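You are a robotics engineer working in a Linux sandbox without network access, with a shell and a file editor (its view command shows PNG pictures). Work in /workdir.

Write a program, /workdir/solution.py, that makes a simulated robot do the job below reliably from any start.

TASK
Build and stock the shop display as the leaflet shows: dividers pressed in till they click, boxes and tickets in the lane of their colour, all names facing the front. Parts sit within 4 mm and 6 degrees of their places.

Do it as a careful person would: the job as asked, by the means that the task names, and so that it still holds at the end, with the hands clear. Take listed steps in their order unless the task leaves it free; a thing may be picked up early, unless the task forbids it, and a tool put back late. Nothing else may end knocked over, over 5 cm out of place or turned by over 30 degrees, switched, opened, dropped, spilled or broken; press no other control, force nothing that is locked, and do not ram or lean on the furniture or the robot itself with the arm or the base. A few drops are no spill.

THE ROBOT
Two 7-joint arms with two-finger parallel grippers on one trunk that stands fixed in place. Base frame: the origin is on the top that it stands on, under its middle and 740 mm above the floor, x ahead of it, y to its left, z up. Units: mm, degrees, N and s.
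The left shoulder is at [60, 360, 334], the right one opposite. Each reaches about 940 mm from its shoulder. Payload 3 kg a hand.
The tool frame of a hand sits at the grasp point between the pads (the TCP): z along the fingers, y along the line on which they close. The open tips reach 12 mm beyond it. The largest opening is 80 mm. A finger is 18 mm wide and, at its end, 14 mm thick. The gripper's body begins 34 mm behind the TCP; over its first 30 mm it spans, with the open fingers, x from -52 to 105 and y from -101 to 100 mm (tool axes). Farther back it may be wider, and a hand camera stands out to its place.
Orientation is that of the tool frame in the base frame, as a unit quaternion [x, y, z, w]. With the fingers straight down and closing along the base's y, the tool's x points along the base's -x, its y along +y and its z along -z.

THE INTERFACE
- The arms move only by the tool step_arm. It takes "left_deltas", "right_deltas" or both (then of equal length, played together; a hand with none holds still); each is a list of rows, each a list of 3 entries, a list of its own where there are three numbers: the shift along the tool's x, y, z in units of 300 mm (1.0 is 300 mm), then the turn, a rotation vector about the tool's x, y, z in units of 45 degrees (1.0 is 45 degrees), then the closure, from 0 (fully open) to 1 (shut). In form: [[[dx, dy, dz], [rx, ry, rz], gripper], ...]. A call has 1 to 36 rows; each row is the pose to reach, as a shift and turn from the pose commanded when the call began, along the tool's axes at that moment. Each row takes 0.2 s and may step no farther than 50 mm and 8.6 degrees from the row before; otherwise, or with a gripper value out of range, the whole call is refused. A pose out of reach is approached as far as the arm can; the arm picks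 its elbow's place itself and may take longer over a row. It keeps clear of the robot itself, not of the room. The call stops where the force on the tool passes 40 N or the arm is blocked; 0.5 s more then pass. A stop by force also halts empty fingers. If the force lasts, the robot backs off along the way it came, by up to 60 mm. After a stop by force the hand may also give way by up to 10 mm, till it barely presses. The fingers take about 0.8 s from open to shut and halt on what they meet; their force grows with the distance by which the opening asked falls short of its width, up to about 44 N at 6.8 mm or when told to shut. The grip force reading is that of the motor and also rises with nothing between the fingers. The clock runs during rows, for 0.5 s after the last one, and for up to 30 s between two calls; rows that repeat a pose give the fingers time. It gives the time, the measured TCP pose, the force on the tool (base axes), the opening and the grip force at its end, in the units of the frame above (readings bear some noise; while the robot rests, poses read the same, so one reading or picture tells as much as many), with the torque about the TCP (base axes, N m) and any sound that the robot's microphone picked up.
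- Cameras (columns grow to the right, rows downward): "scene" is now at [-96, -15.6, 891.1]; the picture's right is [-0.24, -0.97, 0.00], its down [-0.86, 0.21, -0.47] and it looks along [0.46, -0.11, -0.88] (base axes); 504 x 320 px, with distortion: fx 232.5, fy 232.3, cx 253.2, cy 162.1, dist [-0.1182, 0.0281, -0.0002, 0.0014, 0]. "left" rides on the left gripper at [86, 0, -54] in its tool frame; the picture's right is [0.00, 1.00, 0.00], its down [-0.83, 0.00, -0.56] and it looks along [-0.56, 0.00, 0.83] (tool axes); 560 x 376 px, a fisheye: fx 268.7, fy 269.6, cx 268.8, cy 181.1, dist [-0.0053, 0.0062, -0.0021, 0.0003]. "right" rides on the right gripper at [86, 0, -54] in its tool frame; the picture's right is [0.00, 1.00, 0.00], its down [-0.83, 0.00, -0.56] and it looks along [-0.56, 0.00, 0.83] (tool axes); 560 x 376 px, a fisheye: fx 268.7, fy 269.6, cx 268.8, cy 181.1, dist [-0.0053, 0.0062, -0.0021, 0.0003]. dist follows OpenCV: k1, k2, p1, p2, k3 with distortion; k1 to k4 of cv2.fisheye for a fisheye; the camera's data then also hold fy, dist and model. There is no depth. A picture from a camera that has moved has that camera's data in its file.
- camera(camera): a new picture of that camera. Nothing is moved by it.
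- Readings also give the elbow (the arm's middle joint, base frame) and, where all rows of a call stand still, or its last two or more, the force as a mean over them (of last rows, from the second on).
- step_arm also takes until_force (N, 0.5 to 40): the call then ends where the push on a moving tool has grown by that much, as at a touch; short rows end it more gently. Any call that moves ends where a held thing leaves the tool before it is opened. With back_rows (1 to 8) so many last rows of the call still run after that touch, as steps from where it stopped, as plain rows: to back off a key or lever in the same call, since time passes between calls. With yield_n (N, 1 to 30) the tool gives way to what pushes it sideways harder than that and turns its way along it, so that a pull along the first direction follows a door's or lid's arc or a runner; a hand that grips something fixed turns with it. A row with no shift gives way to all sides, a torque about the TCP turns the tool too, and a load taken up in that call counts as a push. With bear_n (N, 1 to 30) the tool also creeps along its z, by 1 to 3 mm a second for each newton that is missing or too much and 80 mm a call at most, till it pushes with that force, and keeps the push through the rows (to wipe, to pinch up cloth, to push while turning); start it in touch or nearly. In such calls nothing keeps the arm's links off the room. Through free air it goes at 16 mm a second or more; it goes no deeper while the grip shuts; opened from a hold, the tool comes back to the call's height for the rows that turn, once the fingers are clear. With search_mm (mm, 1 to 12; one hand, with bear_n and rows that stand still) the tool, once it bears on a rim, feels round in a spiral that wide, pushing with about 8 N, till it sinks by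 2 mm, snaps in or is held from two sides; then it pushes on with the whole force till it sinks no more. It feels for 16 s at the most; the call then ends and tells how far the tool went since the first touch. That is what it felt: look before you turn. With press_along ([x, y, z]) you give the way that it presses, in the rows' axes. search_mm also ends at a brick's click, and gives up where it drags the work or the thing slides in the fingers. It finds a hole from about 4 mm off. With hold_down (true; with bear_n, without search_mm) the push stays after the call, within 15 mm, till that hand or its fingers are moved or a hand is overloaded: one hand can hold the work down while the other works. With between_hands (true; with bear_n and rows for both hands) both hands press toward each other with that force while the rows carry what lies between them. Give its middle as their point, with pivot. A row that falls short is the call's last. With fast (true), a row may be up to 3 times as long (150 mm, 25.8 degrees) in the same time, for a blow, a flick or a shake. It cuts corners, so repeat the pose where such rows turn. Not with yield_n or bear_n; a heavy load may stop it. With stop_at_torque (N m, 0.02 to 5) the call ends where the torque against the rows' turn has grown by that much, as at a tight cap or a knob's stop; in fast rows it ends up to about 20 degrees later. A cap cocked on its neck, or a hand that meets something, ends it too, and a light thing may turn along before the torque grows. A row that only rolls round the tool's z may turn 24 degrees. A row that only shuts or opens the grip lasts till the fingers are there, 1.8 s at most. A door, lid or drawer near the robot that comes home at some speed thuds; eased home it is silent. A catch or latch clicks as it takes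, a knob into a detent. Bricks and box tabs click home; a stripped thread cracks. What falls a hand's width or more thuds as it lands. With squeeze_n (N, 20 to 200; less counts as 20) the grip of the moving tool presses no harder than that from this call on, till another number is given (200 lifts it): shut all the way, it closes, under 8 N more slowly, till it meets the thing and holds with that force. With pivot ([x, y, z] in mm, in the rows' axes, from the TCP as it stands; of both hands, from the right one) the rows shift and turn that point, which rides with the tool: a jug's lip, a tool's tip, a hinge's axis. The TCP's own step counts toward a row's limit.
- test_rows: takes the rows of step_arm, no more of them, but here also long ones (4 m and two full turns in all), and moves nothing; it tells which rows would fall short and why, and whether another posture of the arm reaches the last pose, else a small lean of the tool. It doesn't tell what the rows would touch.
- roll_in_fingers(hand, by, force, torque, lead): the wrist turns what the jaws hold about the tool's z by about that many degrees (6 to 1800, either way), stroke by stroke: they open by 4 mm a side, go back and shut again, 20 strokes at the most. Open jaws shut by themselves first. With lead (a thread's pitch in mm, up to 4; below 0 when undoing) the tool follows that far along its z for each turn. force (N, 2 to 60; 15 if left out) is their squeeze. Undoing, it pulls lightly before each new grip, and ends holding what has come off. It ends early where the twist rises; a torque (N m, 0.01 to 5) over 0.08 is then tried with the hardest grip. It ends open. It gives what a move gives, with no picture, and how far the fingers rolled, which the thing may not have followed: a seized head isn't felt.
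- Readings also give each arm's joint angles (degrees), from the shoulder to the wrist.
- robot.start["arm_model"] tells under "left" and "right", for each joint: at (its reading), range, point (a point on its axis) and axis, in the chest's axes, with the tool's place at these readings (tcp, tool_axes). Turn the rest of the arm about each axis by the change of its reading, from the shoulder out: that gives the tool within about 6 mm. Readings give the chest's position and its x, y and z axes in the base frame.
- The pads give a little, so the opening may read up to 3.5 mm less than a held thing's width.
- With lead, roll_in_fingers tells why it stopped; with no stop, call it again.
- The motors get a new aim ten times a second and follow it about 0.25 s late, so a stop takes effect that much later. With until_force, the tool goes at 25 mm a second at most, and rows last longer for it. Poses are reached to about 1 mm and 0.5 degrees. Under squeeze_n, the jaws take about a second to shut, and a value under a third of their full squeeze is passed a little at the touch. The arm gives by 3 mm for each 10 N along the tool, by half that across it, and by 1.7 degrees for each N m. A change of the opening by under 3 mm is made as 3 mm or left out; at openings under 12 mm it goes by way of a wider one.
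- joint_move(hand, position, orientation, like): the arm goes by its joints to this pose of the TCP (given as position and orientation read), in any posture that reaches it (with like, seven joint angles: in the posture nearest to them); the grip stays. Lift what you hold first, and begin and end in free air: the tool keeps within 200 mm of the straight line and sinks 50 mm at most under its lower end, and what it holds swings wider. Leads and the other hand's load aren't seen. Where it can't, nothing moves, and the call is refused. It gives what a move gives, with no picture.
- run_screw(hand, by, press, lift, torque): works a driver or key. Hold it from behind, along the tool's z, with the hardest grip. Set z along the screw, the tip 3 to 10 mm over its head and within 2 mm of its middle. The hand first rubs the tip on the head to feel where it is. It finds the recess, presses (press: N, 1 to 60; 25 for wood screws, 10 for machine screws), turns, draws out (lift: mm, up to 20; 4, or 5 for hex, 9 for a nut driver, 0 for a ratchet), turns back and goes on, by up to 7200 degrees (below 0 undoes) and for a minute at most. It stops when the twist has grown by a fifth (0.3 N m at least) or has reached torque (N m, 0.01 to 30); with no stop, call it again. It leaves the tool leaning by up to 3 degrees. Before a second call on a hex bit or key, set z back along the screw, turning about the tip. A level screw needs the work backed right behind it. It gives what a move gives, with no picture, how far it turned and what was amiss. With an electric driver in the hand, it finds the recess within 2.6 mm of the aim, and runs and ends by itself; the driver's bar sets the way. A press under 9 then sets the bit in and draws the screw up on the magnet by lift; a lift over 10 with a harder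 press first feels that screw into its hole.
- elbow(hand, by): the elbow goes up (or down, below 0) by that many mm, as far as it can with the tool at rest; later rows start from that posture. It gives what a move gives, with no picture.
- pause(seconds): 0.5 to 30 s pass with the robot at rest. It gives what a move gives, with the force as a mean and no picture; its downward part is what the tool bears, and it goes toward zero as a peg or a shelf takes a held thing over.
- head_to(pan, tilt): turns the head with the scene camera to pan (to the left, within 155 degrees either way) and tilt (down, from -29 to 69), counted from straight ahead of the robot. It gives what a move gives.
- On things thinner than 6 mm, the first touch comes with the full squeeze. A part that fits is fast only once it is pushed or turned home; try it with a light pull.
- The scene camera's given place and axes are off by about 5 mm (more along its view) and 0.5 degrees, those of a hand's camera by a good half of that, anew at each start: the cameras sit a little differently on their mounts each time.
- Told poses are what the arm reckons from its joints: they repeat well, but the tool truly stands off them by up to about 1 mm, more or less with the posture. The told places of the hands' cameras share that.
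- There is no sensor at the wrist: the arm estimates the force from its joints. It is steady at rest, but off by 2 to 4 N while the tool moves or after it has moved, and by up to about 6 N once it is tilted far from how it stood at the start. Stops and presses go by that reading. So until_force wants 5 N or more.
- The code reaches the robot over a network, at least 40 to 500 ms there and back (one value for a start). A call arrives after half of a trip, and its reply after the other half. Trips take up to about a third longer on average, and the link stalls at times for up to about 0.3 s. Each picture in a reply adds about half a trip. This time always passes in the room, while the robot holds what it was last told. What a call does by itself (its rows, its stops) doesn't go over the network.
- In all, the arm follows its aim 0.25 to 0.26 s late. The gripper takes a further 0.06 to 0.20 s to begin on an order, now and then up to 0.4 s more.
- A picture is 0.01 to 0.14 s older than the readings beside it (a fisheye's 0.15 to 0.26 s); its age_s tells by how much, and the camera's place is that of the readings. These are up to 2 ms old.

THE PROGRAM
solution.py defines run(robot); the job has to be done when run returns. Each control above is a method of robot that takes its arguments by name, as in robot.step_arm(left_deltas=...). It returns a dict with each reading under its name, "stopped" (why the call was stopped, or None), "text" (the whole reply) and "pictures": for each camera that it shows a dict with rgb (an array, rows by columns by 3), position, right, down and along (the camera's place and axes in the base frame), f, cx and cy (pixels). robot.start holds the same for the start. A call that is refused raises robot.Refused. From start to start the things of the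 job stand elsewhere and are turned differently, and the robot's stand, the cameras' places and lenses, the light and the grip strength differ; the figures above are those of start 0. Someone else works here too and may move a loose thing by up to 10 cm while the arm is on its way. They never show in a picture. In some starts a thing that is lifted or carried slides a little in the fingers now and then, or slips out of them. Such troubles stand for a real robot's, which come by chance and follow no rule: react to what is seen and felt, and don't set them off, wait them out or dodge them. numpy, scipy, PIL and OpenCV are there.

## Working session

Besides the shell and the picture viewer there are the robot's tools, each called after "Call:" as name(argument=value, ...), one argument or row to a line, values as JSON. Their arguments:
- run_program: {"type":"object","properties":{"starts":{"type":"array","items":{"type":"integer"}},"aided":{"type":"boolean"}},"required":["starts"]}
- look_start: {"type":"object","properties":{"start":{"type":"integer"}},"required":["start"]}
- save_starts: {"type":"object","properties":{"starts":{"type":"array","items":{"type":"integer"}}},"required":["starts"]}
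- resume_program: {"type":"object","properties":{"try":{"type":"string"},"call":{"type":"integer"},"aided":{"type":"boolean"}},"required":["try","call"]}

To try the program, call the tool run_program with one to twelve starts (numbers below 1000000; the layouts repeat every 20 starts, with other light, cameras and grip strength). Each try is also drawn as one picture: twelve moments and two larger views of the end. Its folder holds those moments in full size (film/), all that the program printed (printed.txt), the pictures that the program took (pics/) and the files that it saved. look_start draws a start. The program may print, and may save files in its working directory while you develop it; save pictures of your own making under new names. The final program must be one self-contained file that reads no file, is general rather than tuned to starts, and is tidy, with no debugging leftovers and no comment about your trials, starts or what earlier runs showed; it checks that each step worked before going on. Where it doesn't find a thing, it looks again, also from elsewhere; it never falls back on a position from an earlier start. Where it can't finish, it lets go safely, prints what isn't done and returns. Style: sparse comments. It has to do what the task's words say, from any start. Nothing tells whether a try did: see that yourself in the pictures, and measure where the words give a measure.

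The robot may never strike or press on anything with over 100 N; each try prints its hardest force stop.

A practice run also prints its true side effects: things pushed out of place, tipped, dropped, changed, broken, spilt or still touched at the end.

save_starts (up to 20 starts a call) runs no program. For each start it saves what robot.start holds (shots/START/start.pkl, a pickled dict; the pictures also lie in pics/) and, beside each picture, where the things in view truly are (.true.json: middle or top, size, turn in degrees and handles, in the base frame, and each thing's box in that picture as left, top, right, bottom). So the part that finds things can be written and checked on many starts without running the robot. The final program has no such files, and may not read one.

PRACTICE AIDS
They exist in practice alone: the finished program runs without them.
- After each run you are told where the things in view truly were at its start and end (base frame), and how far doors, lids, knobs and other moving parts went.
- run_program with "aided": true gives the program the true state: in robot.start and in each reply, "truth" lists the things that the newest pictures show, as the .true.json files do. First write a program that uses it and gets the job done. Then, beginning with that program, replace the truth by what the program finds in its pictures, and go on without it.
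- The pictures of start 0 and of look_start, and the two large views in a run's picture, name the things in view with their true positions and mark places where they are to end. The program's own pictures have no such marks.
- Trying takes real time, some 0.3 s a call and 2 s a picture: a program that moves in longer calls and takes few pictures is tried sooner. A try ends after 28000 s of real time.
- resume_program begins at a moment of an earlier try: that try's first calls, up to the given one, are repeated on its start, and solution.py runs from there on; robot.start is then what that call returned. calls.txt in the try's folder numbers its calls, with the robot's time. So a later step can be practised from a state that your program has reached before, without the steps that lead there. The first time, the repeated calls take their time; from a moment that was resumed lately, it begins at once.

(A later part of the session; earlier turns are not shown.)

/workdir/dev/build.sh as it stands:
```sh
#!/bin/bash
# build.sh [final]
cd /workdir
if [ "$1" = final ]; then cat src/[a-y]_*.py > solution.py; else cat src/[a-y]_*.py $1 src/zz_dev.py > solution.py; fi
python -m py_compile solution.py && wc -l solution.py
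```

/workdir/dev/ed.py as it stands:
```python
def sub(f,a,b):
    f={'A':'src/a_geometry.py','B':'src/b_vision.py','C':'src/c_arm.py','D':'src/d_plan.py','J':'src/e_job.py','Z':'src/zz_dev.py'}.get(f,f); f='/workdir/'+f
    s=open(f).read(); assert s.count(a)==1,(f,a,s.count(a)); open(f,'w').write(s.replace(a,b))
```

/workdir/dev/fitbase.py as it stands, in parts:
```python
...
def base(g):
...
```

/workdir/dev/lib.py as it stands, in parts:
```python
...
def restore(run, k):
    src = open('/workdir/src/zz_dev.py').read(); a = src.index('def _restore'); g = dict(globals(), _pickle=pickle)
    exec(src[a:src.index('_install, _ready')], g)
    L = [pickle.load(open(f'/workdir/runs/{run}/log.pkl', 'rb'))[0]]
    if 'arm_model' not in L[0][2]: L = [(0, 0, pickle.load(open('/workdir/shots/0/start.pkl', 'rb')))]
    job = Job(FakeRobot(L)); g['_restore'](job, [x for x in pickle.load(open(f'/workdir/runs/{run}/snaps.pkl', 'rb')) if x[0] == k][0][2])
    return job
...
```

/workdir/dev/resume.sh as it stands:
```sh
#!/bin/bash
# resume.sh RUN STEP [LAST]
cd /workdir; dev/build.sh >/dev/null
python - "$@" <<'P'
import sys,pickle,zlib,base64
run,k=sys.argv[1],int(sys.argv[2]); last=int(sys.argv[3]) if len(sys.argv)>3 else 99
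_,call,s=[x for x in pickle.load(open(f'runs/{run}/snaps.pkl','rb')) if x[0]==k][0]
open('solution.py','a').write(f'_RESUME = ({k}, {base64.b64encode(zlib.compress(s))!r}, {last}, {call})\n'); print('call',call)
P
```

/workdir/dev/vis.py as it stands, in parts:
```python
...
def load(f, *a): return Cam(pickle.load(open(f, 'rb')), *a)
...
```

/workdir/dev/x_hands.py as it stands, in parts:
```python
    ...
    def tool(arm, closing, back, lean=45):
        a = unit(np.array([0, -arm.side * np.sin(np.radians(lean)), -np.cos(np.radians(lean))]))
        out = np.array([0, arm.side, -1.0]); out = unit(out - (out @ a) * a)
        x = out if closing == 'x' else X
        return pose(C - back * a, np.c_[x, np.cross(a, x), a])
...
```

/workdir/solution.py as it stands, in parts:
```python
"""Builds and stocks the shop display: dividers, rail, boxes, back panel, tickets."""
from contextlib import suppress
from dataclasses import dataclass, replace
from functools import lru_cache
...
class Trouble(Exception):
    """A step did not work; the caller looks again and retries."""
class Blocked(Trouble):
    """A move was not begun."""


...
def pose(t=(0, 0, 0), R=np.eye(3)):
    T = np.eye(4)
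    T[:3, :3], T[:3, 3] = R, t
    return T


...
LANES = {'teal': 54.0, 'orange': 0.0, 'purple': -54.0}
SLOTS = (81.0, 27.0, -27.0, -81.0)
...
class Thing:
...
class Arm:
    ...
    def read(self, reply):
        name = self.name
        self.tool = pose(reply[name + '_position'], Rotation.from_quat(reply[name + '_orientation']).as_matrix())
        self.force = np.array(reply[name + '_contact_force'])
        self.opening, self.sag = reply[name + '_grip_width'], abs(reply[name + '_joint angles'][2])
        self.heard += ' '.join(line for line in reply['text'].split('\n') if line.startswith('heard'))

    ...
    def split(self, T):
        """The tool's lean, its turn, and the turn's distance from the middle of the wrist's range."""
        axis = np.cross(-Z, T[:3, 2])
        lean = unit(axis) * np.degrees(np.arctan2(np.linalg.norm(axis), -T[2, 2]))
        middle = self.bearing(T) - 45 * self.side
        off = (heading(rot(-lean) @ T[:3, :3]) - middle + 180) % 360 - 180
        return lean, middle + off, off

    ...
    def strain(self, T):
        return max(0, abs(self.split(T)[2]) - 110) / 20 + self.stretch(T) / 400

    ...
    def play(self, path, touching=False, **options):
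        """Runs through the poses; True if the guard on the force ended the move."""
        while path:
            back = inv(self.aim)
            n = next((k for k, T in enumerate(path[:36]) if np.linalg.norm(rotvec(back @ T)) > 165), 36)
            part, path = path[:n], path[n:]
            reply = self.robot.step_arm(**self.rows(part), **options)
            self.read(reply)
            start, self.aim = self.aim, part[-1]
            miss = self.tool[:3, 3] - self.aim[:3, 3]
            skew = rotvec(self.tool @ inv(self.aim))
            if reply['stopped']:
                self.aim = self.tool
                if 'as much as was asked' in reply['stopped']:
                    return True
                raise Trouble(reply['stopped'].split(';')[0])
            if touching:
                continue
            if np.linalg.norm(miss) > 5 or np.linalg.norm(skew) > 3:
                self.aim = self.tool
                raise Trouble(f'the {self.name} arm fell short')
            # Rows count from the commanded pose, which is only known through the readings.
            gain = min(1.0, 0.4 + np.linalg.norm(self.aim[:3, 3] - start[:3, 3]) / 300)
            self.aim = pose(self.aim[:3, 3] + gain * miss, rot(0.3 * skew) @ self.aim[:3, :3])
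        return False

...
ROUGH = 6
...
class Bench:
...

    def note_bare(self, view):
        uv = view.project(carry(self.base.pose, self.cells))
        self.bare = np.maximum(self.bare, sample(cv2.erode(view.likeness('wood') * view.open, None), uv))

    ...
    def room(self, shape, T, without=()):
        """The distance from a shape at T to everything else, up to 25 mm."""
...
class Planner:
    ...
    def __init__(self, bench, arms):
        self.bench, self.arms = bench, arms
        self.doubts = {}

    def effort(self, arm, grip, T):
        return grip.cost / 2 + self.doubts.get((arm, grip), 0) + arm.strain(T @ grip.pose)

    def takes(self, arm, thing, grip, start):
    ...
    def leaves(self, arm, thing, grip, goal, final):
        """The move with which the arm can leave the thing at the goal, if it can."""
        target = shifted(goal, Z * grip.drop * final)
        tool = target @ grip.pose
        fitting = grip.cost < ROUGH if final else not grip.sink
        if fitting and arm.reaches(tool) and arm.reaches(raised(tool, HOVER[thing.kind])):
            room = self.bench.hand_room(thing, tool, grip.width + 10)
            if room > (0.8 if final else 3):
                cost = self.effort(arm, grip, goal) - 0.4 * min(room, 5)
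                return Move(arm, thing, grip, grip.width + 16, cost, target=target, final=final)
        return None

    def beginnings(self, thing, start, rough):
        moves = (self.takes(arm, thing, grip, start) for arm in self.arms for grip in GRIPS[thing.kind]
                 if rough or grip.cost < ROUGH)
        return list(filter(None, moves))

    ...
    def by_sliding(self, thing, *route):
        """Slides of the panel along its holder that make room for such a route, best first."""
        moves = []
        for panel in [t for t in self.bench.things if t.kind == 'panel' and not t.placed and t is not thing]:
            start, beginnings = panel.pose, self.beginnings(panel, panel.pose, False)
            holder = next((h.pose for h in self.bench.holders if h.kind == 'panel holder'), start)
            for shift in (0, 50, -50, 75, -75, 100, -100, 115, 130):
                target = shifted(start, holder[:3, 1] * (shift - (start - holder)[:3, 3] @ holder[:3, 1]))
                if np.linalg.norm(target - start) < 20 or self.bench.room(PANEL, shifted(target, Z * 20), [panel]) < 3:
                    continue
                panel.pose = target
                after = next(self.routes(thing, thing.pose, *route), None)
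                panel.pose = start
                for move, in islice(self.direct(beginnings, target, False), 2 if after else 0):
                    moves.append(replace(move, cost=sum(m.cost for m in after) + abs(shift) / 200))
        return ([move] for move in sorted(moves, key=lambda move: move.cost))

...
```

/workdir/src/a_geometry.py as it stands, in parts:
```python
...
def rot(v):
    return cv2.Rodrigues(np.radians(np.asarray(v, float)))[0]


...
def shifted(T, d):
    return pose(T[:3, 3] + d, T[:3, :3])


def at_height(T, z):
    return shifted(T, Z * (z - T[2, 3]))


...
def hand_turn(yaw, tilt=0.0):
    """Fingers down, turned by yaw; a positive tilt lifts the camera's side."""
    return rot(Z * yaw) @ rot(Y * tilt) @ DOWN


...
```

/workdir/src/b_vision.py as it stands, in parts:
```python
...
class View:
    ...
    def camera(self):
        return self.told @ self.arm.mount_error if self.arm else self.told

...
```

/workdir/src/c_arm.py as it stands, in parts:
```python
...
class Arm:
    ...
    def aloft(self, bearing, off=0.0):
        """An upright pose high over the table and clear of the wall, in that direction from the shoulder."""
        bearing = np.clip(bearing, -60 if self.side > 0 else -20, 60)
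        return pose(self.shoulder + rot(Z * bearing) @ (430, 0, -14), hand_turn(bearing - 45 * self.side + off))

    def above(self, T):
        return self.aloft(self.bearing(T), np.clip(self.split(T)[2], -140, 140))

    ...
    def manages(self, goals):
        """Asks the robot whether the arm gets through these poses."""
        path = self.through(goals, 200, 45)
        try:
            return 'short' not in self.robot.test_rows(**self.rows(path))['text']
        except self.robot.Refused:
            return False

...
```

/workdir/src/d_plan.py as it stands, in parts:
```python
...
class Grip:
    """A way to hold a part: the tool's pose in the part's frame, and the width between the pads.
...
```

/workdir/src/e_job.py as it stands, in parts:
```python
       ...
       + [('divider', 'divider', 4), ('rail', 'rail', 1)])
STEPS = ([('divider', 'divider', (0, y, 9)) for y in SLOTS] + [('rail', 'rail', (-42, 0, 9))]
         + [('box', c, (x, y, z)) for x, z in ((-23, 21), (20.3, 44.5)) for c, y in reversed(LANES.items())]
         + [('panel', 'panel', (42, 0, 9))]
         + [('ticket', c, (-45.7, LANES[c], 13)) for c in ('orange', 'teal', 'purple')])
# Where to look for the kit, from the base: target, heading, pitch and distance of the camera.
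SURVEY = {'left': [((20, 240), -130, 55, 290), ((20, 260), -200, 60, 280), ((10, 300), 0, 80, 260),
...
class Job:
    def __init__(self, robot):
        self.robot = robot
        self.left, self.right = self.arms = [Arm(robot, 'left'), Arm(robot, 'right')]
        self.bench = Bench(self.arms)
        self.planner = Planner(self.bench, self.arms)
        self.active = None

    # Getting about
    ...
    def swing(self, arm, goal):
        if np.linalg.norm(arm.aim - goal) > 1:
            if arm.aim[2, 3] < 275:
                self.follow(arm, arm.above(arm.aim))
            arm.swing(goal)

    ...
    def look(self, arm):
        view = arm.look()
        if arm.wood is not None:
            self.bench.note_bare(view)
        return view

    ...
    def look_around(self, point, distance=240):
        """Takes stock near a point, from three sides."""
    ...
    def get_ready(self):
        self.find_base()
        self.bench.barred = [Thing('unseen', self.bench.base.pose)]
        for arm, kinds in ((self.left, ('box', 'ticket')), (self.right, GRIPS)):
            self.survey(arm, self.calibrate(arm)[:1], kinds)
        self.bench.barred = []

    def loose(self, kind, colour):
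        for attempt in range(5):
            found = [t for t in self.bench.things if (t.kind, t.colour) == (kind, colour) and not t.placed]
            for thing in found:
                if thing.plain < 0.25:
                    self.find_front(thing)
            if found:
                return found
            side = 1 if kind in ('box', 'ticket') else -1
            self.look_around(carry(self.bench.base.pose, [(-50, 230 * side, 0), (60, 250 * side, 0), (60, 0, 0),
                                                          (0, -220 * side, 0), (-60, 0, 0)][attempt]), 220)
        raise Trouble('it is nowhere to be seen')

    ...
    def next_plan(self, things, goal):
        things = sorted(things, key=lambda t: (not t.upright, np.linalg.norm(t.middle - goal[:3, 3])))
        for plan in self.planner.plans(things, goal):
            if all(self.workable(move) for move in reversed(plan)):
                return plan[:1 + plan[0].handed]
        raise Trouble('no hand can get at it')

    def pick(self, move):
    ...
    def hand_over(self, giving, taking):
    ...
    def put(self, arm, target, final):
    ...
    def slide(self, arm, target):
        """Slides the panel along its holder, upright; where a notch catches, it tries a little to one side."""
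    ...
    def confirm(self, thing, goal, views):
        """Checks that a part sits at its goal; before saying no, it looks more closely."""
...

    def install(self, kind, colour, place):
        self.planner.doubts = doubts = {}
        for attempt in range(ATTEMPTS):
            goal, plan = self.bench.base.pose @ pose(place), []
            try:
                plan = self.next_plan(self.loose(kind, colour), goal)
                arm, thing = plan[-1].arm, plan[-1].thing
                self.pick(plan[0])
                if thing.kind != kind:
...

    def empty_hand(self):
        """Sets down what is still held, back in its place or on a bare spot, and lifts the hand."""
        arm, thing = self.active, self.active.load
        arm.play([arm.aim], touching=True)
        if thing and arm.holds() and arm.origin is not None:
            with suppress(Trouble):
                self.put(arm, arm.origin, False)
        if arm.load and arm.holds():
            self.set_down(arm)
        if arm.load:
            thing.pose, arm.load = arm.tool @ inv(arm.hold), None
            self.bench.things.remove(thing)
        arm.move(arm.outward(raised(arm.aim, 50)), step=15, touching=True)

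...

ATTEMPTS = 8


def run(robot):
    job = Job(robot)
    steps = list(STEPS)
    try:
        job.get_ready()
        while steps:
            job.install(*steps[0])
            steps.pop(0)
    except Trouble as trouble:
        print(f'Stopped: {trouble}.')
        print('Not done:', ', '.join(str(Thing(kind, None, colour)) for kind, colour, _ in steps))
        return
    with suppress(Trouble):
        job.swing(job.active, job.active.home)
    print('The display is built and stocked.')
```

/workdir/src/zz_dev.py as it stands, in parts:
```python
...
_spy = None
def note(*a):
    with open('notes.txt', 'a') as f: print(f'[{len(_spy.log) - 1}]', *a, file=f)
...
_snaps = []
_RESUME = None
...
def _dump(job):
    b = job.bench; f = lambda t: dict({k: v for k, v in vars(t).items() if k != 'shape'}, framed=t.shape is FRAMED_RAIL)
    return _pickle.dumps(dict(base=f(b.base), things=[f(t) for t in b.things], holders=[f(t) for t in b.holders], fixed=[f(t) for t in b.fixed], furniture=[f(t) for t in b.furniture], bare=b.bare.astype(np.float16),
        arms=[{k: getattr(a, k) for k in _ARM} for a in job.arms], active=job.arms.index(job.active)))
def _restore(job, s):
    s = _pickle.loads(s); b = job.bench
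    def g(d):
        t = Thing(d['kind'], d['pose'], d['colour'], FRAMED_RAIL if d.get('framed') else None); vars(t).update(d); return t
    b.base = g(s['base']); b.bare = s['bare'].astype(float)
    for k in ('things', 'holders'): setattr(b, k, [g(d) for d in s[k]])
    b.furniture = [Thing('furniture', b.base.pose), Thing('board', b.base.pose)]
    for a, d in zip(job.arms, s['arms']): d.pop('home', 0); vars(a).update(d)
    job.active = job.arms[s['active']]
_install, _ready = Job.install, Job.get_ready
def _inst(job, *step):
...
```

```bash
cd /workdir; python - <<'E'
import sys; sys.path.insert(0,'dev')
from ed import sub
sub('A','"""A move was not begun."""','"""The arm cannot get there."""')
sub('C',"raise Trouble(f'the {self.name} arm fell short')","raise Blocked(f'the {self.name} arm fell short')")
sub('C',"""                raise Trouble(reply['stopped'].split(';')[0])
            if touching:""","""                raise (Blocked if 'blocked' in reply['stopped'] else Trouble)(reply['stopped'].split(';')[0])
            if touching:""")
sub('C',"""            raise Trouble(reply['stopped'].split(';')[0])

    def grip""","""            raise Blocked(reply['stopped'].split(';')[0])

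    def grip""")
sub('D','''        self.doubts = {}

    def effort(self, arm, grip, T):
        return grip.cost / 2 + self.doubts.get((arm, grip), 0) + arm.strain(T @ grip.pose)
''','''        self.doubts = Counter()

    def effort(self, arm, grip, T):
        return grip.cost / 2 + self.doubts[arm, grip] + arm.strain(T @ grip.pose)
''')
sub('D','''        fitting = grip.cost < ROUGH if final else not grip.sink
''','''        fitting = (grip.cost < ROUGH if final else not grip.sink) and self.doubts[arm, grip] < 2
''')
sub('D','''                 if rough or grip.cost < ROUGH)
''','''                 if (rough or grip.cost < ROUGH) and self.doubts[arm, grip] < 2)
''')
sub('A','from contextlib import suppress\n','from collections import Counter\nfrom contextlib import suppress\n')
sub('J','''STEPS = ([('divider', 'divider', (0, y, 9)) for y in SLOTS] + [('rail', 'rail', (-42, 0, 9))]
         + [('box', c, (x, y, z)) for x, z in ((-23, 21), (20.3, 44.5)) for c, y in reversed(LANES.items())]
         + [('panel', 'panel', (42, 0, 9))]
         + [('ticket', c, (-45.7, LANES[c], 13)) for c in ('orange', 'teal', 'purple')])
''','''# The leaflet's stages. Each step is a kind of part, its colour, and its place on the base.
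STAGES = [[('divider', 'divider', (0, y, 9)) for y in SLOTS],
          [('rail', 'rail', (-42, 0, 9))],
          [('box', c, (-23, y, 21)) for c, y in reversed(LANES.items())],
          [('box', c, (20.3, y, 44.5)) for c, y in reversed(LANES.items())],
          [('panel', 'panel', (42, 0, 9))],
          [('ticket', c, (-45.7, LANES[c], 13)) for c in ('orange', 'teal', 'purple')]]
''')
s=open('src/e_job.py').read()
a=s.index('    def install(self'); b=s.index('    def empty_hand')
s=s[:a]+'''    def advance(self, plan, kind, goal):
        """Carries out a plan; True if that puts a part in its place."""
        arm, thing = plan[-1].arm, plan[-1].thing
        self.pick(plan[0])
        if thing.kind != kind:
            self.slide(arm, plan[0].target)
            return False
        if len(plan) > 1:
            self.hand_over(*plan)
        self.put(arm, plan[-1].target, plan[-1].final)
        if plan[-1].final:
            self.confirm(thing, goal, [self.look(arm)])
            thing.placed = True
        return plan[-1].final

    def complete(self, stage):
        """Does the steps of a stage. One that gives trouble waits till the others have made room."""
        failures, tries, doubts = Counter(), Counter(), {step: Counter() for step in stage}
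        while steps := [step for step in stage if step not in self.done]:
            step = min(steps, key=lambda s: failures[s] + 2 * all(not t.upright for t in self.bench.loose(*s[:2])))
            kind, colour, place = step
            goal, plan, self.planner.doubts = self.bench.base.pose @ pose(place), [], doubts[step]
            tries[step] += 1
            if failures[step] >= 7 or tries[step] > 14:
                raise Trouble(f'too many attempts with the {Thing(kind, None, colour)} failed')
            note('STEP', step, tries[step])
            try:
                plan = self.next_plan(self.find(kind, colour), goal)
                if self.advance(plan, kind, goal):
                    self.done.append(step)
            except Trouble as trouble:
                note('TROUBLE', trouble)
                print(f'Trouble with the {Thing(kind, None, colour)}: {trouble}.')
                failures[step] += 1 if plan else 2
                for move in plan:
                    doubts[step][move.arm, move.grip] += 1 if isinstance(trouble, Blocked) else 0.5
                with suppress(Trouble):
                    self.empty_hand()
                suspects = [move.thing for move in plan] + self.bench.loose(kind, colour) + [self.bench.base]
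                with suppress(Trouble):
                    self.look_around(suspects[0].middle)

'''+s[b:]
a=s.index('ATTEMPTS = 8')
s=s[:a]+'''def run(robot):
    job = Job(robot)
    try:
        job.get_ready()
        for stage in STAGES:
            job.complete(stage)
        print('The display is built and stocked.')
    except Trouble as trouble:
        left = [str(Thing(step[0], None, step[1])) for stage in STAGES for step in stage if step not in job.done]
        print(f'Stopped: {trouble}. Not done: {", ".join(left)}.')
    if job.active:
        with suppress(Trouble):
            job.swing(job.active, job.active.home)
'''
open('src/e_job.py','w').write(s)
sub('J','''    def loose(self, kind, colour):
        for attempt in range(5):
            found = [t for t in self.bench.things if (t.kind, t.colour) == (kind, colour) and not t.placed]
''','''    def find(self, kind, colour):
        for attempt in range(5):
            found = self.bench.loose(kind, colour)
''')
sub('J','        self.active = None\n','        self.active, self.done = None, []\n')
sub('D','''    def note_bare(self''','''    def loose(self, kind, colour):
        return [t for t in self.things if (t.kind, t.colour) == (kind, colour) and not t.placed]

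    def note_bare(self''')
sub('D',"for panel in [t for t in self.bench.things if t.kind == 'panel' and not t.placed and t is not thing]:","for panel in self.bench.loose('panel', 'panel'):")
z=open('src/zz_dev.py').read()
a=z.index('_install, _ready')
z=z[:a].replace("active=job.arms.index(job.active)))","active=job.arms.index(job.active), done=job.done))").replace("    job.active = job.arms[s['active']]\n","    job.active = job.arms[s['active']]; job.done = s.get('done', [])\n")+'''_install, _ready, _next, _play, _bring = Job.complete, Job.get_ready, Job.next_plan, Arm.play, Job.bring
_DROPS = globals().get('_DROPS', {})
_drop = dict(left=None, n=0, rng=None, picks=None)
def _inst(job, stage):
    k = STAGES.index(stage)
    if _RESUME and k > _RESUME[2]: raise SystemExit
    try: _install(job, stage)
    except Trouble as t: note('GAVE UP', k, t); print('GAVE UP', k, t)
def _snap(job, tag):
    _snaps.append((tag, len(_spy.log) - 1 + (_RESUME[3] if _RESUME else 0), _dump(job))); _pickle.dump(_snaps, open('snaps.pkl', 'wb'))
_find, _around = Job.find, Job.look_around
def _fnd(job, *a):
    _snap(job, len(_spy.log) - 1); return _find(job, *a)
def _arnd(job, point, *a):
    _snap(job, ('around', len(_spy.log) - 1, point)); return _around(job, point, *a)
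def _nxt(job, things, goal):
    t0 = __import__('time').time(); plan = _next(job, things, goal)
    note('plan', [(str(m.thing), m.arm.name, m.grip.pose[:3, 3].round().tolist(), m.grip.width, m.target[:3, 3].round().tolist()) for m in plan], round(__import__('time').time() - t0))
    return plan
def _rdy(job):
    if _RESUME:
        _restore(job, __import__('zlib').decompress(__import__('base64').b64decode(_RESUME[1])))
        if _RESUME[4] is not None: job.look_around(np.array(_RESUME[4]))
    else: _ready(job)
def _brng(job, arm, T):
    if _drop['rng'] is None:
        _drop['rng'] = rng = np.random.default_rng(int(_spy.start['pictures']['scene']['rgb'].sum()))
        _drop['picks'] = {k: int(rng.integers(n)) for k, n in _DROPS.items()}
    k = arm.load.kind
    if k in _drop['picks']:
        if _drop['picks'][k] == 0: _drop['left'] = _drop['rng'].uniform(70, 160)
        _drop['picks'][k] -= 1
    try: _bring(job, arm, T)
    finally: _drop['left'] = None
def _ply(arm, path, **o):
    if _drop['left'] is not None and arm.load:
        p = arm.aim[:3, 3]
        for i, T in enumerate(path):
            _drop['left'] -= np.linalg.norm(T[:3, 3] - p); p = T[:3, 3]
            if _drop['left'] < 0:
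                _drop['left'] = None; _play(arm, path[:i + 1], touching=True); a = arm.asked
                arm.asked = arm.width + 12; _play(arm, [arm.aim] * 4, touching=True); arm.asked = a; _play(arm, [arm.aim] * 2, touching=True)
                note('DROPPED', str(arm.load), arm.tool[:3, 3]); raise Trouble('the held thing left the tool')
    return _play(arm, path, **o)
Job.complete, Job.get_ready, Job.find, Job.look_around, Job.next_plan, Job.bring, Arm.play = _inst, _rdy, _fnd, _arnd, _nxt, _brng, _ply
'''
open('src/zz_dev.py','w').write(z)
open('dev/resume.sh','w').write('''#!/bin/bash
# resume.sh RUN LOGCALL [LASTSTAGE] : resumes at the last snapshot at or before that log index
cd /workdir; dev/build.sh $EXTRA >/dev/null
python - "$@" <<'P'
import sys,pickle,zlib,base64
run,k=sys.argv[1],int(sys.argv[2]); last=int(sys.argv[3]) if len(sys.argv)>3 else 99
tag,call,s=[x for x in pickle.load(open(f'runs/{run}/snaps.pkl','rb')) if (x[0] if isinstance(x[0],int) else x[0][1])<=k][-1]
pt=None if isinstance(tag,int) else [float(v) for v in tag[2]]
open('solution.py','a').write(f'_RESUME = ({k}, {base64.b64encode(zlib.compress(s))!r}, {last}, {call}, {pt})\\n'); print('tag',tag,'call',call)
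P
''')
open('dev/lib.py','a').write("STEPS = [s for st in STAGES for s in st]\n")
E
sed -n '/^def _dump/,/^_install/p' src/zz_dev.py | cut -c1-150; echo "_DROPS = {'divider': 4, 'box': 6, 'ticket': 3}" > /tmp/drops.py; dev/build.sh /tmp/drops.py; grep -c . runs/026_start47/calls.txt; python -c "
import pickle; L=pickle.load(open('/workdir/runs/026_start47/log.pkl','rb')); print(len(L), sum(n=='test_rows' for n,_,_ in L))"; tail -2 runs/026_start47/calls.txt | cut -c1-150
```

```text
def _dump(job):
    b = job.bench; f = lambda t: dict({k: v for k, v in vars(t).items() if k != 'shape'}, framed=t.shape is FRAMED_RAIL)
    return _pickle.dumps(dict(base=f(b.base), things=[f(t) for t in b.things], holders=[f(t) for t in b.holders], fixed=[f(t) for t in b.fixed], furni
        arms=[{k: getattr(a, k) for k in _ARM} for a in job.arms], active=job.arms.index(job.active), done=job.done))
def _restore(job, s):
    s = _pickle.loads(s); b = job.bench
    def g(d):
        t = Thing(d['kind'], d['pose'], d['colour'], FRAMED_RAIL if d.get('framed') else None); vars(t).update(d); return t
    b.base = g(s['base']); b.bare = s['bare'].astype(float)
    for k in ('things', 'holders'): setattr(b, k, [g(d) for d in s[k]])
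    b.furniture = [Thing('furniture', b.base.pose), Thing('board', b.base.pose)]
    for a, d in zip(job.arms, s['arms']): d.pop('home', 0); vars(a).update(d)
    job.active = job.arms[s['active']]; job.done = s.get('done', [])
_install, _ready, _next, _play, _bring = Job.complete, Job.get_ready, Job.next_plan, Arm.play, Job.bring
1743 solution.py
802
803 185
801 1337.1 s step_arm
802 1341.8 s joint_move
```

Call:
run_program(
  starts=[42,41,43,46,48,56],
  aided=true,
)

```text
start 42: the program ran to its end; ended at 2663 s after 1481 calls; force stops 0; side effects: none; picture: runs/027_start42/film.png
truly, at the start (base frame, mm): front rail middle [466.0, -70.0, 11.0], turned -76.0 degrees; back panel middle [410.0, -310.0, 85.0], turned -90.0 degrees; teal floss box middle [288.0, 300.0, 45.0], turned -84.0 degrees; teal floss box middle [388.0, 130.0, 45.0], turned -100.0 degrees; teal price ticket middle [203.0, 220.0, 28.0], turned -90.0 degrees; orange plaster box middle [288.0, 215.0, 45.0], turned -20.0 degrees; orange plaster box middle [388.0, 300.0, 45.0], turned -90.0 degrees; orange price ticket middle [203.0, 140.0, 28.0], turned -90.0 degrees; purple cotton bud box middle [291.0, 154.0, 45.0], turned 110.0 degrees; purple cotton bud box middle [407.0, 209.0, 45.0], turned 73.0 degrees; purple price ticket middle [203.0, 300.0, 28.0], turned -90.0 degrees; lane divider middle [233.0, -225.0, 42.0], turned -90.0 degrees; lane divider middle [233.0, -281.0, 42.0], turned -90.0 degrees; lane divider middle [233.0, -337.0, 42.0], turned -90.0 degrees; lane divider middle [233.0, -393.0, 42.0], turned -90.0 degrees; display leaflet middle [567.0, 263.0, 133.0], turned -92.0 degrees
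truly, at the end (base frame, mm): front rail middle [466.0, -70.0, 11.0], turned -76.0 degrees; back panel middle [345.0, -40.0, 94.0], turned -90.0 degrees; teal floss box middle [324.0, 14.0, 90.0], turned -90.0 degrees; teal floss box middle [281.0, 14.0, 66.0], turned -90.0 degrees; teal price ticket middle [203.0, 220.0, 28.0], turned -90.0 degrees; orange plaster box middle [281.0, -40.0, 66.0], turned -90.0 degrees; orange plaster box middle [324.0, -40.0, 90.0], turned -90.0 degrees; orange price ticket middle [238.0, -40.0, 18.0], turned -90.0 degrees; purple cotton bud box middle [282.0, -94.0, 66.0], turned -90.0 degrees; purple cotton bud box middle [324.0, -95.0, 90.0], turned -90.0 degrees; purple price ticket middle [203.0, 300.0, 28.0], turned -90.0 degrees; lane divider middle [303.0, -13.0, 51.0], turned -90.0 degrees; lane divider middle [303.0, -67.0, 51.0], turned -90.0 degrees; lane divider middle [303.0, -121.0, 51.0], turned -90.0 degrees; lane divider middle [303.0, 41.0, 51.0], turned -90.0 degrees; folded yellow t-shirt middle [359.0, 827.0, 38.0], turned -89.0 degrees
Trouble with the divider: the held thing left the tool.
Trouble with the rail: no hand can get at it.
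Trouble with the rail: no hand can get at it.
Trouble with the rail: no hand can get at it.
Trouble with the rail: no hand can get at it.
GAVE UP 1 too many attempts with the rail failed
Trouble with the orange box: the held thing left the tool.
Trouble with the orange ticket: the orange ticket does not sit right.
Trouble with the teal ticket: no hand can get at it.
Trouble with the purple ticket: no hand can get at it.
Trouble with the orange ticket: no hand can get at it.
Trouble with the teal ticket: no hand can get at it.
Trouble with the purple ticket: no hand can get at it.
Trouble with the orange ticket: no hand can get at it.
Trouble with the teal ticket: no hand can get at it.
Trouble with the purple ticket: no hand can get at it.
Trouble with the orange ticket: no hand can get at it.
Trouble with the teal ticket: no hand can get at it.
Trouble with the purple ticket: no hand can get at it.
GAVE UP 5 too many attempts with the orange ticket failed
The display is built and stocked.

start 41: the program ran to its end; ended at 1602 s after 798 calls; force stops 0; side effects: none; picture: runs/027_start41/film.png
truly, at the start (base frame, mm): front rail middle [324.0, -368.0, 26.0], turned 103.0 degrees; back panel middle [410.0, -260.0, 85.0], turned -90.0 degrees; teal floss box middle [288.0, 350.0, 45.0], turned -84.0 degrees; teal floss box middle [388.0, 180.0, 45.0], turned -100.0 degrees; teal price ticket middle [203.0, 270.0, 28.0], turned -90.0 degrees; orange plaster box middle [288.0, 265.0, 45.0], turned -20.0 degrees; orange plaster box middle [388.0, 350.0, 45.0], turned -90.0 degrees; orange price ticket middle [203.0, 190.0, 28.0], turned -90.0 degrees; purple cotton bud box middle [288.0, 180.0, 45.0], turned -98.0 degrees; purple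 cotton bud box middle [388.0, 265.0, 45.0], turned -76.0 degrees; purple price ticket middle [203.0, 350.0, 28.0], turned -90.0 degrees; lane divider middle [233.0, -175.0, 42.0], turned -90.0 degrees; lane divider middle [233.0, -231.0, 42.0], turned -90.0 degrees; lane divider middle [233.0, -287.0, 42.0], turned -90.0 degrees; lane divider middle [233.0, -343.0, 42.0], turned -90.0 degrees; display leaflet middle [570.0, 303.0, 133.0], turned -91.0 degrees
truly, at the end (base frame, mm): front rail middle [258.0, 10.0, 35.0], turned -90.0 degrees; back panel middle [345.0, 10.0, 94.0], turned -90.0 degrees; teal floss box middle [323.0, 63.0, 90.0], turned -91.0 degrees; teal floss box middle [281.0, 63.0, 66.0], turned -90.0 degrees; teal price ticket middle [203.0, 270.0, 28.0], turned -90.0 degrees; orange plaster box middle [281.0, 11.0, 66.0], turned -90.0 degrees; orange plaster box middle [324.0, 10.0, 90.0], turned -90.0 degrees; orange price ticket middle [203.0, 190.0, 28.0], turned -90.0 degrees; purple cotton bud box middle [281.0, -44.0, 66.0], turned -91.0 degrees; purple cotton bud box middle [323.0, -44.0, 90.0], turned -91.0 degrees; purple price ticket middle [203.0, 350.0, 28.0], turned -90.0 degrees; lane divider middle [303.0, 91.0, 51.0], turned -90.0 degrees; lane divider middle [239.0, -180.0, 28.0], turned -90.0 degrees; lane divider middle [303.0, -17.0, 51.0], turned -90.0 degrees; lane divider middle [303.0, -71.0, 51.0], turned -90.0 degrees; folded yellow t-shirt middle [359.0, 877.0, 38.0], turned -89.0 degrees
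Trouble with the divider: the held thing left the tool.
Trouble with the divider: no hand can get at it.
Trouble with the divider: no hand can get at it.
Trouble with the divider: no hand can get at it.
GAVE UP 0 too many attempts with the divider failed
Trouble with the purple box: the held thing left the tool.
Trouble with the teal box: the teal box does not go in.
Trouble with the orange ticket: no hand can get at it.
Trouble with the teal ticket: no hand can get at it.
Trouble with the purple ticket: no hand can get at it.
Trouble with the orange ticket: no hand can get at it.
Trouble with the teal ticket: no hand can get at it.
Trouble with the purple ticket: no hand can get at it.
Trouble with the orange ticket: no hand can get at it.
Trouble with the teal ticket: no hand can get at it.
Trouble with the purple ticket: no hand can get at it.
Trouble with the orange ticket: no hand can get at it.
Trouble with the teal ticket: no hand can get at it.
Trouble with the purple ticket: no hand can get at it.
GAVE UP 5 too many attempts with the orange ticket failed
The display is built and stocked.

start 43: the program ran to its end; ended at 1215 s after 710 calls; force stops 0; side effects: none; picture: runs/027_start43/film.png
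truly, at the start (base frame, mm): front rail middle [399.0, -146.0, 26.0], turned 93.0 degrees; back panel middle [411.0, -360.0, 85.0], turned -90.0 degrees; teal floss box middle [288.0, 250.0, 45.0], turned -84.0 degrees; teal floss box middle [388.0, 80.0, 45.0], turned -100.0 degrees; teal price ticket middle [203.0, 170.0, 28.0], turned -90.0 degrees; orange plaster box middle [288.0, 165.0, 45.0], turned -20.0 degrees; orange plaster box middle [388.0, 250.0, 45.0], turned -90.0 degrees; orange price ticket middle [203.0, 90.0, 28.0], turned -90.0 degrees; purple cotton bud box middle [288.0, 80.0, 45.0], turned -98.0 degrees; purple cotton bud box middle [408.0, 177.0, 45.0], turned 172.0 degrees; purple price ticket middle [203.0, 250.0, 28.0], turned -90.0 degrees; lane divider middle [233.0, -275.0, 42.0], turned -90.0 degrees; lane divider middle [233.0, -331.0, 42.0], turned -90.0 degrees; lane divider middle [233.0, -387.0, 42.0], turned -90.0 degrees; lane divider middle [233.0, -443.0, 42.0], turned -90.0 degrees; display leaflet middle [562.0, 252.0, 133.0], turned -89.0 degrees
truly, at the end (base frame, mm): front rail middle [257.0, -90.0, 35.0], turned -90.0 degrees; back panel middle [344.0, -90.0, 94.0], turned -90.0 degrees; teal floss box middle [279.0, -35.0, 66.0], turned -90.0 degrees; teal floss box middle [324.0, -36.0, 90.0], turned -90.0 degrees; teal price ticket middle [203.0, 170.0, 28.0], turned -90.0 degrees; orange plaster box middle [278.0, -91.0, 66.0], turned -90.0 degrees; orange plaster box middle [323.0, -90.0, 90.0], turned -91.0 degrees; orange price ticket middle [203.0, 90.0, 28.0], turned -90.0 degrees; purple cotton bud box middle [279.0, -143.0, 66.0], turned -90.0 degrees; purple cotton bud box middle [324.0, -144.0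, 90.0], turned -90.0 degrees; purple price ticket middle [203.0, 250.0, 28.0], turned -90.0 degrees; lane divider middle [303.0, -9.0, 51.0], turned -90.0 degrees; lane divider middle [303.0, -63.0, 51.0], turned -90.0 degrees; lane divider middle [303.0, -117.0, 51.0], turned -90.0 degrees; lane divider middle [302.0, -171.0, 51.0], turned -90.0 degrees; folded yellow t-shirt middle [359.0, 777.0, 38.0], turned -89.0 degrees
Trouble with the divider: the held thing left the tool.
Trouble with the teal box: the held thing left the tool.
Trouble with the teal box: stopped in row 2 (left hand): the arm was blocked.
Trouble with the orange ticket: no hand can get at it.
Trouble with the teal ticket: no hand can get at it.
Trouble with the purple ticket: no hand can get at it.
Trouble with the orange ticket: no hand can get at it.
Trouble with the teal ticket: no hand can get at it.
Trouble with the purple ticket: no hand can get at it.
Trouble with the orange ticket: no hand can get at it.
Trouble with the teal ticket: no hand can get at it.
Trouble with the purple ticket: no hand can get at it.
Trouble with the orange ticket: no hand can get at it.
Trouble with the teal ticket: no hand can get at it.
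Trouble with the purple ticket: no hand can get at it.
GAVE UP 5 too many attempts with the orange ticket failed
The display is built and stocked.

start 46: the program ran to its end; ended at 1201 s after 633 calls; force stops 0; side effects: none; picture: runs/027_start46/film.png
truly, at the start (base frame, mm): front rail middle [390.0, -360.0, 26.0], turned -90.0 degrees; back panel middle [460.0, -360.0, 85.0], turned -90.0 degrees; teal floss box middle [338.0, 250.0, 45.0], turned -84.0 degrees; teal floss box middle [438.0, 80.0, 45.0], turned -100.0 degrees; teal price ticket middle [253.0, 170.0, 28.0], turned -90.0 degrees; orange plaster box middle [348.0, 154.0, 45.0], turned -66.0 degrees; orange plaster box middle [457.0, 241.0, 45.0], turned -95.0 degrees; orange price ticket middle [253.0, 90.0, 28.0], turned -90.0 degrees; purple cotton bud box middle [338.0, 80.0, 45.0], turned -98.0 degrees; purple cotton bud box middle [438.0, 165.0, 45.0], turned -76.0 degrees; purple price ticket middle [253.0, 250.0, 28.0], turned -90.0 degrees; lane divider middle [283.0, -275.0, 42.0], turned -90.0 degrees; lane divider middle [283.0, -331.0, 42.0], turned -90.0 degrees; lane divider middle [283.0, -387.0, 42.0], turned -90.0 degrees; lane divider middle [283.0, -443.0, 42.0], turned -90.0 degrees; display leaflet middle [608.0, 233.0, 133.0], turned -90.0 degrees
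truly, at the end (base frame, mm): front rail middle [308.0, -90.0, 35.0], turned -90.0 degrees; back panel middle [396.0, -89.0, 94.0], turned -90.0 degrees; teal floss box middle [375.0, -35.0, 90.0], turned -90.0 degrees; teal floss box middle [331.0, -37.0, 66.0], turned -90.0 degrees; teal price ticket middle [253.0, 170.0, 28.0], turned -90.0 degrees; orange plaster box middle [330.0, -90.0, 66.0], turned -91.0 degrees; orange plaster box middle [374.0, -90.0, 90.0], turned -91.0 degrees; orange price ticket middle [308.0, -90.0, 41.0], turned -90.0 degrees; purple cotton bud box middle [345.0, 88.0, 32.0], turned -1.0 degrees; purple cotton bud box middle [332.0, -143.0, 66.0], turned -90.0 degrees; purple price ticket middle [253.0, 250.0, 28.0], turned -90.0 degrees; lane divider middle [353.0, -9.0, 51.0], turned -90.0 degrees; lane divider middle [353.0, -63.0, 51.0], turned -90.0 degrees; lane divider middle [353.0, -117.0, 51.0], turned -90.0 degrees; lane divider middle [289.0, -393.0, 27.0], turned -90.0 degrees; folded yellow t-shirt middle [409.0, 777.0, 38.0], turned -89.0 degrees
Trouble with the divider: the held thing left the tool.
Trouble with the divider: no hand can get at it.
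Trouble with the divider: no hand can get at it.
Trouble with the divider: no hand can get at it.
GAVE UP 0 too many attempts with the divider failed
Trouble with the purple box: stopped in row 4 (right hand): the held thing left the tool.
Trouble with the purple box: the held thing left the tool.
Trouble with the purple box: no hand can get at it.
Trouble with the purple box: no hand can get at it.
Trouble with the purple box: no hand can get at it.
Trouble with the purple box: no hand can get at it.
GAVE UP 3 too many attempts with the purple box failed
Trouble with the teal ticket: no hand can get at it.
Trouble with the purple ticket: no hand can get at it.
Trouble with the teal ticket: no hand can get at it.
Trouble with the purple ticket: no hand can get at it.
Trouble with the teal ticket: no hand can get at it.
Trouble with the purple ticket: no hand can get at it.
Trouble with the teal ticket: no hand can get at it.
Trouble with the purple ticket: no hand can get at it.
GAVE UP 5 too many attempts with the teal ticket failed
The display is built and stocked.

start 48: the program ran to its end; ended at 1046 s after 675 calls; force stops 0; side effects: none; picture: runs/027_start48/film.png
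truly, at the start (base frame, mm): front rail middle [390.0, -260.0, 26.0], turned -90.0 degrees; back panel middle [460.0, -260.0, 85.0], turned -90.0 degrees; teal floss box middle [338.0, 350.0, 45.0], turned -84.0 degrees; teal floss box middle [456.0, 178.0, 45.0], turned 110.0 degrees; teal price ticket middle [253.0, 270.0, 28.0], turned -90.0 degrees; orange plaster box middle [338.0, 265.0, 45.0], turned -20.0 degrees; orange plaster box middle [438.0, 350.0, 45.0], turned -90.0 degrees; orange price ticket middle [253.0, 190.0, 28.0], turned -90.0 degrees; purple cotton bud box middle [351.0, 182.0, 45.0], turned 176.0 degrees; purple cotton bud box middle [438.0, 265.0, 45.0], turned -76.0 degrees; purple price ticket middle [253.0, 350.0, 28.0], turned -90.0 degrees; lane divider middle [283.0, -175.0, 42.0], turned -90.0 degrees; lane divider middle [283.0, -231.0, 42.0], turned -90.0 degrees; lane divider middle [283.0, -287.0, 42.0], turned -90.0 degrees; lane divider middle [283.0, -343.0, 42.0], turned -90.0 degrees; display leaflet middle [615.0, 350.0, 133.0], turned -92.0 degrees
truly, at the end (base frame, mm): front rail middle [308.0, 10.0, 35.0], turned -90.0 degrees; back panel middle [396.0, 11.0, 94.0], turned -90.0 degrees; teal floss box middle [331.0, 65.0, 66.0], turned -90.0 degrees; teal floss box middle [373.0, 65.0, 90.0], turned -90.0 degrees; teal price ticket middle [307.0, 64.0, 41.0], turned -90.0 degrees; orange plaster box middle [330.0, 11.0, 66.0], turned -90.0 degrees; orange plaster box middle [373.0, 10.0, 90.0], turned -90.0 degrees; orange price ticket middle [308.0, 10.0, 41.0], turned -90.0 degrees; purple cotton bud box middle [331.0, -43.0, 66.0], turned -89.0 degrees; purple cotton bud box middle [374.0, -44.0,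 90.0], turned -90.0 degrees; purple price ticket middle [253.0, 350.0, 28.0], turned -90.0 degrees; lane divider middle [352.0, 91.0, 51.0], turned -90.0 degrees; lane divider middle [353.0, 37.0, 51.0], turned -90.0 degrees; lane divider middle [353.0, -71.0, 51.0], turned -90.0 degrees; lane divider middle [353.0, -17.0, 51.0], turned -90.0 degrees; folded yellow t-shirt middle [409.0, 877.0, 38.0], turned -89.0 degrees
Trouble with the divider: the held thing left the tool.
Trouble with the orange box: the held thing left the tool.
Trouble with the teal box: the teal box does not go in.
Trouble with the orange ticket: the held thing left the tool.
Trouble with the purple ticket: no hand can get at it.
Trouble with the purple ticket: no hand can get at it.
Trouble with the purple ticket: no hand can get at it.
Trouble with the purple ticket: no hand can get at it.
GAVE UP 5 too many attempts with the purple ticket failed
The display is built and stocked.

start 56: the program ran to its end; ended at 1088 s after 652 calls; force stops 0; side effects: none; picture: runs/027_start56/film.png
truly, at the start (base frame, mm): front rail middle [367.0, -290.0, 26.0], turned -95.0 degrees; back panel middle [461.0, -310.0, 85.0], turned -90.0 degrees; teal floss box middle [338.0, 300.0, 45.0], turned -84.0 degrees; teal floss box middle [447.0, 138.0, 45.0], turned -51.0 degrees; teal price ticket middle [253.0, 220.0, 28.0], turned -90.0 degrees; orange plaster box middle [338.0, 215.0, 45.0], turned -20.0 degrees; orange plaster box middle [457.0, 284.0, 45.0], turned -128.0 degrees; orange price ticket middle [253.0, 140.0, 28.0], turned -90.0 degrees; purple cotton bud box middle [338.0, 130.0, 45.0], turned -98.0 degrees; purple cotton bud box middle [438.0,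 215.0, 45.0], turned -76.0 degrees; purple price ticket middle [253.0, 300.0, 28.0], turned -90.0 degrees; lane divider middle [283.0, -225.0, 42.0], turned -90.0 degrees; lane divider middle [283.0, -281.0, 42.0], turned -90.0 degrees; lane divider middle [283.0, -337.0, 42.0], turned -90.0 degrees; lane divider middle [283.0, -393.0, 42.0], turned -90.0 degrees; display leaflet middle [621.0, 268.0, 133.0], turned -91.0 degrees
truly, at the end (base frame, mm): front rail middle [308.0, -40.0, 35.0], turned -90.0 degrees; back panel middle [395.0, -40.0, 94.0], turned -90.0 degrees; teal floss box middle [372.0, 14.0, 90.0], turned -90.0 degrees; teal floss box middle [330.0, 13.0, 66.0], turned -90.0 degrees; teal price ticket middle [287.0, 174.0, 11.0], turned -89.0 degrees; orange plaster box middle [330.0, -41.0, 66.0], turned -90.0 degrees; orange plaster box middle [373.0, -39.0, 90.0], turned -90.0 degrees; orange price ticket middle [306.0, -40.0, 41.0], turned -90.0 degrees; purple cotton bud box middle [329.0, -94.0, 66.0], turned -90.0 degrees; purple cotton bud box middle [373.0, -94.0, 90.0], turned -90.0 degrees; purple price ticket middle [307.0, -94.0, 41.0], turned -90.0 degrees; lane divider middle [353.0, -13.0, 51.0], turned -90.0 degrees; lane divider middle [353.0, -67.0, 51.0], turned -90.0 degrees; lane divider middle [353.0, -121.0, 51.0], turned -90.0 degrees; lane divider middle [353.0, 41.0, 51.0], turned -90.0 degrees; folded yellow t-shirt middle [409.0, 827.0, 38.0], turned -89.0 degrees
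Trouble with the divider: the held thing left the tool.
Trouble with the orange box: the held thing left the tool.
Trouble with the orange ticket: stopped in row 4 (right hand): the held thing left the tool.
Trouble with the teal ticket: no hand can get at it.
Trouble with the purple ticket: no hand can get at it.
Trouble with the teal ticket: the held thing left the tool.
Trouble with the teal ticket: no hand can get at it.
Trouble with the teal ticket: no hand can get at it.
GAVE UP 5 too many attempts with the teal ticket failed
The display is built and stocked.
```

```bash
cd /workdir; for r in 41 43; do echo == $r; sed -n "/STEP ('ticket'/,\$p" runs/027_start$r/notes.txt | head -14 | cut -c1-260; done
```

```text
== 41
[493] STEP ('ticket', 'orange', (-45.7, 0.0, 13)) 1
[495] TEST right hand would fall short: row 3, 4, 5, 6 (row 3: the arm would meet the other arm; short by 12.0 mm and 5.0 degrees; another po
[497] TEST right hand would fall short: row 2, 3, 5, 6 (row 2: the arm would meet the other arm; short by 21.0 mm and 8.0 degrees; another po
[499] TEST right hand would fall short: row 3, 4, 5, 6, 7 (row 3: the arm would meet the other arm; short by 26.0 mm and 10.0 degrees; anothe
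[501] TEST right hand would fall short: row 3, 4, 5, 6, 7 (row 3: the arm would meet the other arm; short by 26.0 mm and 10.0 degrees; anothe
[503] TEST right hand would fall short: row 3, 4, 5, 6, 7 (row 3: the arm would meet the other arm; short by 25.0 mm and 10.0 degrees; anothe
[505] TEST right hand would fall short: row 3, 4, 5, 6, 7 (row 3: the arm would meet the other arm; short by 25.0 mm and 10.0 degrees; anothe
[508] TEST right hand would fall short: row 3, 4, 5, 6 (row 3: the arm would meet the other arm; short by 12.0 mm and 5.0 degrees; another po
[511] TEST right hand would fall short: row 2, 3, 5, 6 (row 2: the arm would meet the other arm; short by 21.0 mm and 8.0 degrees; another po
[514] TEST right hand would fall short: row 3, 4, 5, 6 (row 3: the arm would meet the other arm; short by 12.0 mm and 5.0 degrees; another po
[517] TEST right hand would fall short: row 2, 3, 5, 6 (row 2: the arm would meet the other arm; short by 21.0 mm and 8.0 degrees; another po
[517] TROUBLE no hand can get at it
[535] stock [('teal ticket', array([203., 271.,  29.]), 0, 0.71, 0.53), ('orange ticket', array([202., 190.,  27.]), -1, 0.79, 0.48), ('purple ticket', array([204., 350.,  28.]), -1, 0.8, 0.56)]
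[535] STEP ('ticket', 'teal', (-45.7, 54.0, 13)) 1
== 43
[474] STEP ('ticket', 'orange', (-45.7, 0.0, 13)) 1
[487] front orange ticket 0.00016077030107645846 0.013285642069054027 [0.08 0.96 0.16] <err [ 0.   1.5 -0.7] yaw -91 tilt 0>
[487] TROUBLE no hand can get at it
[499] stock [('teal ticket', array([202., 171.,  31.]), 114, 0.62, 0.15), ('orange ticket', array([203.,  91.,  27.]), -91, 0.67, 1.0), ('purple ticket', array([204., 251.,  29.]), 155, 0.58, 0.01)]
[499] STEP ('ticket', 'teal', (-45.7, 54.0, 13)) 1
[512] front teal ticket 0.15048801703800113 0.0020342950500981363 [-174.79   -5.15   17.02] <err [ 0.1  0.2 -0.2] yaw -88 tilt 0>
[512] TROUBLE no hand can get at it
[527] stock [('teal ticket', array([203., 170.,  28.]), -88, 0.62, 1.0), ('orange ticket', array([203.,  91.,  27.]), -91, 0.67, 1.0), ('purple ticket', array([204., 251.,  29.]), -25, 0.58, 0.0)]
[527] STEP ('ticket', 'purple', (-45.7, -54.0, 13)) 1
[537] front purple ticket 4.409957730846842e-05 0.0001235748909640041 [-179.94   -0.29   -0.05] <err [0.6 0.4 0.8] yaw -42 tilt 0>
[537] TROUBLE no hand can get at it
[557] stock [('teal ticket', array([203., 170.,  28.]), -88, 0.62, 1.0), ('orange ticket', array([203.,  91.,  27.]), -91, 0.67, 1.0), ('purple ticket', array([204., 250.,  29.]), -42, 0.58, 1.0)]
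[557] STEP ('ticket', 'orange', (-45.7, 0.0, 13)) 2
[557] TROUBLE no hand can get at it
```

```bash
cd /workdir; grep -n "home" /tmp/src_ctx4/c_arm.py | head -3; cat > /tmp/x_exp.py <<'E'

def run(robot):
    job = Job(robot); L, R = job.arms
    for arm in job.arms:
        arm.move(at_height(arm.aim, 320)); arm.swing(arm.home)
    ims = []
    for pan, tilt in ((90, 25), (150, 25), (-90, 25), (-150, 25)):
        robot.head_to(pan=pan, tilt=tilt); ims.append(robot.camera(camera='scene')['pictures']['scene']['rgb'])
    cv2.imwrite('room.png', np.vstack([np.hstack(ims[:2]), np.hstack(ims[2:])])[..., ::-1])
    R.swing(R.aloft(60))
    for bearing in (40, 0, 70, 95):
        T = pose(L.shoulder + rot(Z * bearing) @ (430, 0, -14), hand_turn(bearing - 45))
        L.swing(T)
        note('bearing', bearing)
        for name, g in (('near-14', Grip((-1.5, 0, 32) + 12 * rot(Y * -14) @ Z, Y, rot(Y * -14) @ -Z, 40, 0)), ('near14', None), ('far14', None), ('far0', None), ('far-15', None), ('far-30', None), ('far-45', None)):
            line = ''
            for y in (140, 190, 220, 270, 300, 350):
                t = float(name.replace('near', '').replace('far', ''))
                tool = pose((203, y, 45), hand_turn(0 if 'near' in name else 180, t))
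                R.swing(R.above(tool)) if y == 140 else None
                ok = R.manages([shifted(tool, (120, -120, 150)), shifted(tool, Z * 45), tool])
                line += f' {y}:' + ('ok' if ok else 'X' if 'other arm' in _spy.log[-1][2].get('text', '') else 'j')
            note(name, line)
E
dev/build.sh /tmp/x_exp.py
```

```text
10:        self.home = pose((330, 600, 330) if name == 'left' else (420, -400, 330), DOWN)
1765 solution.py
```

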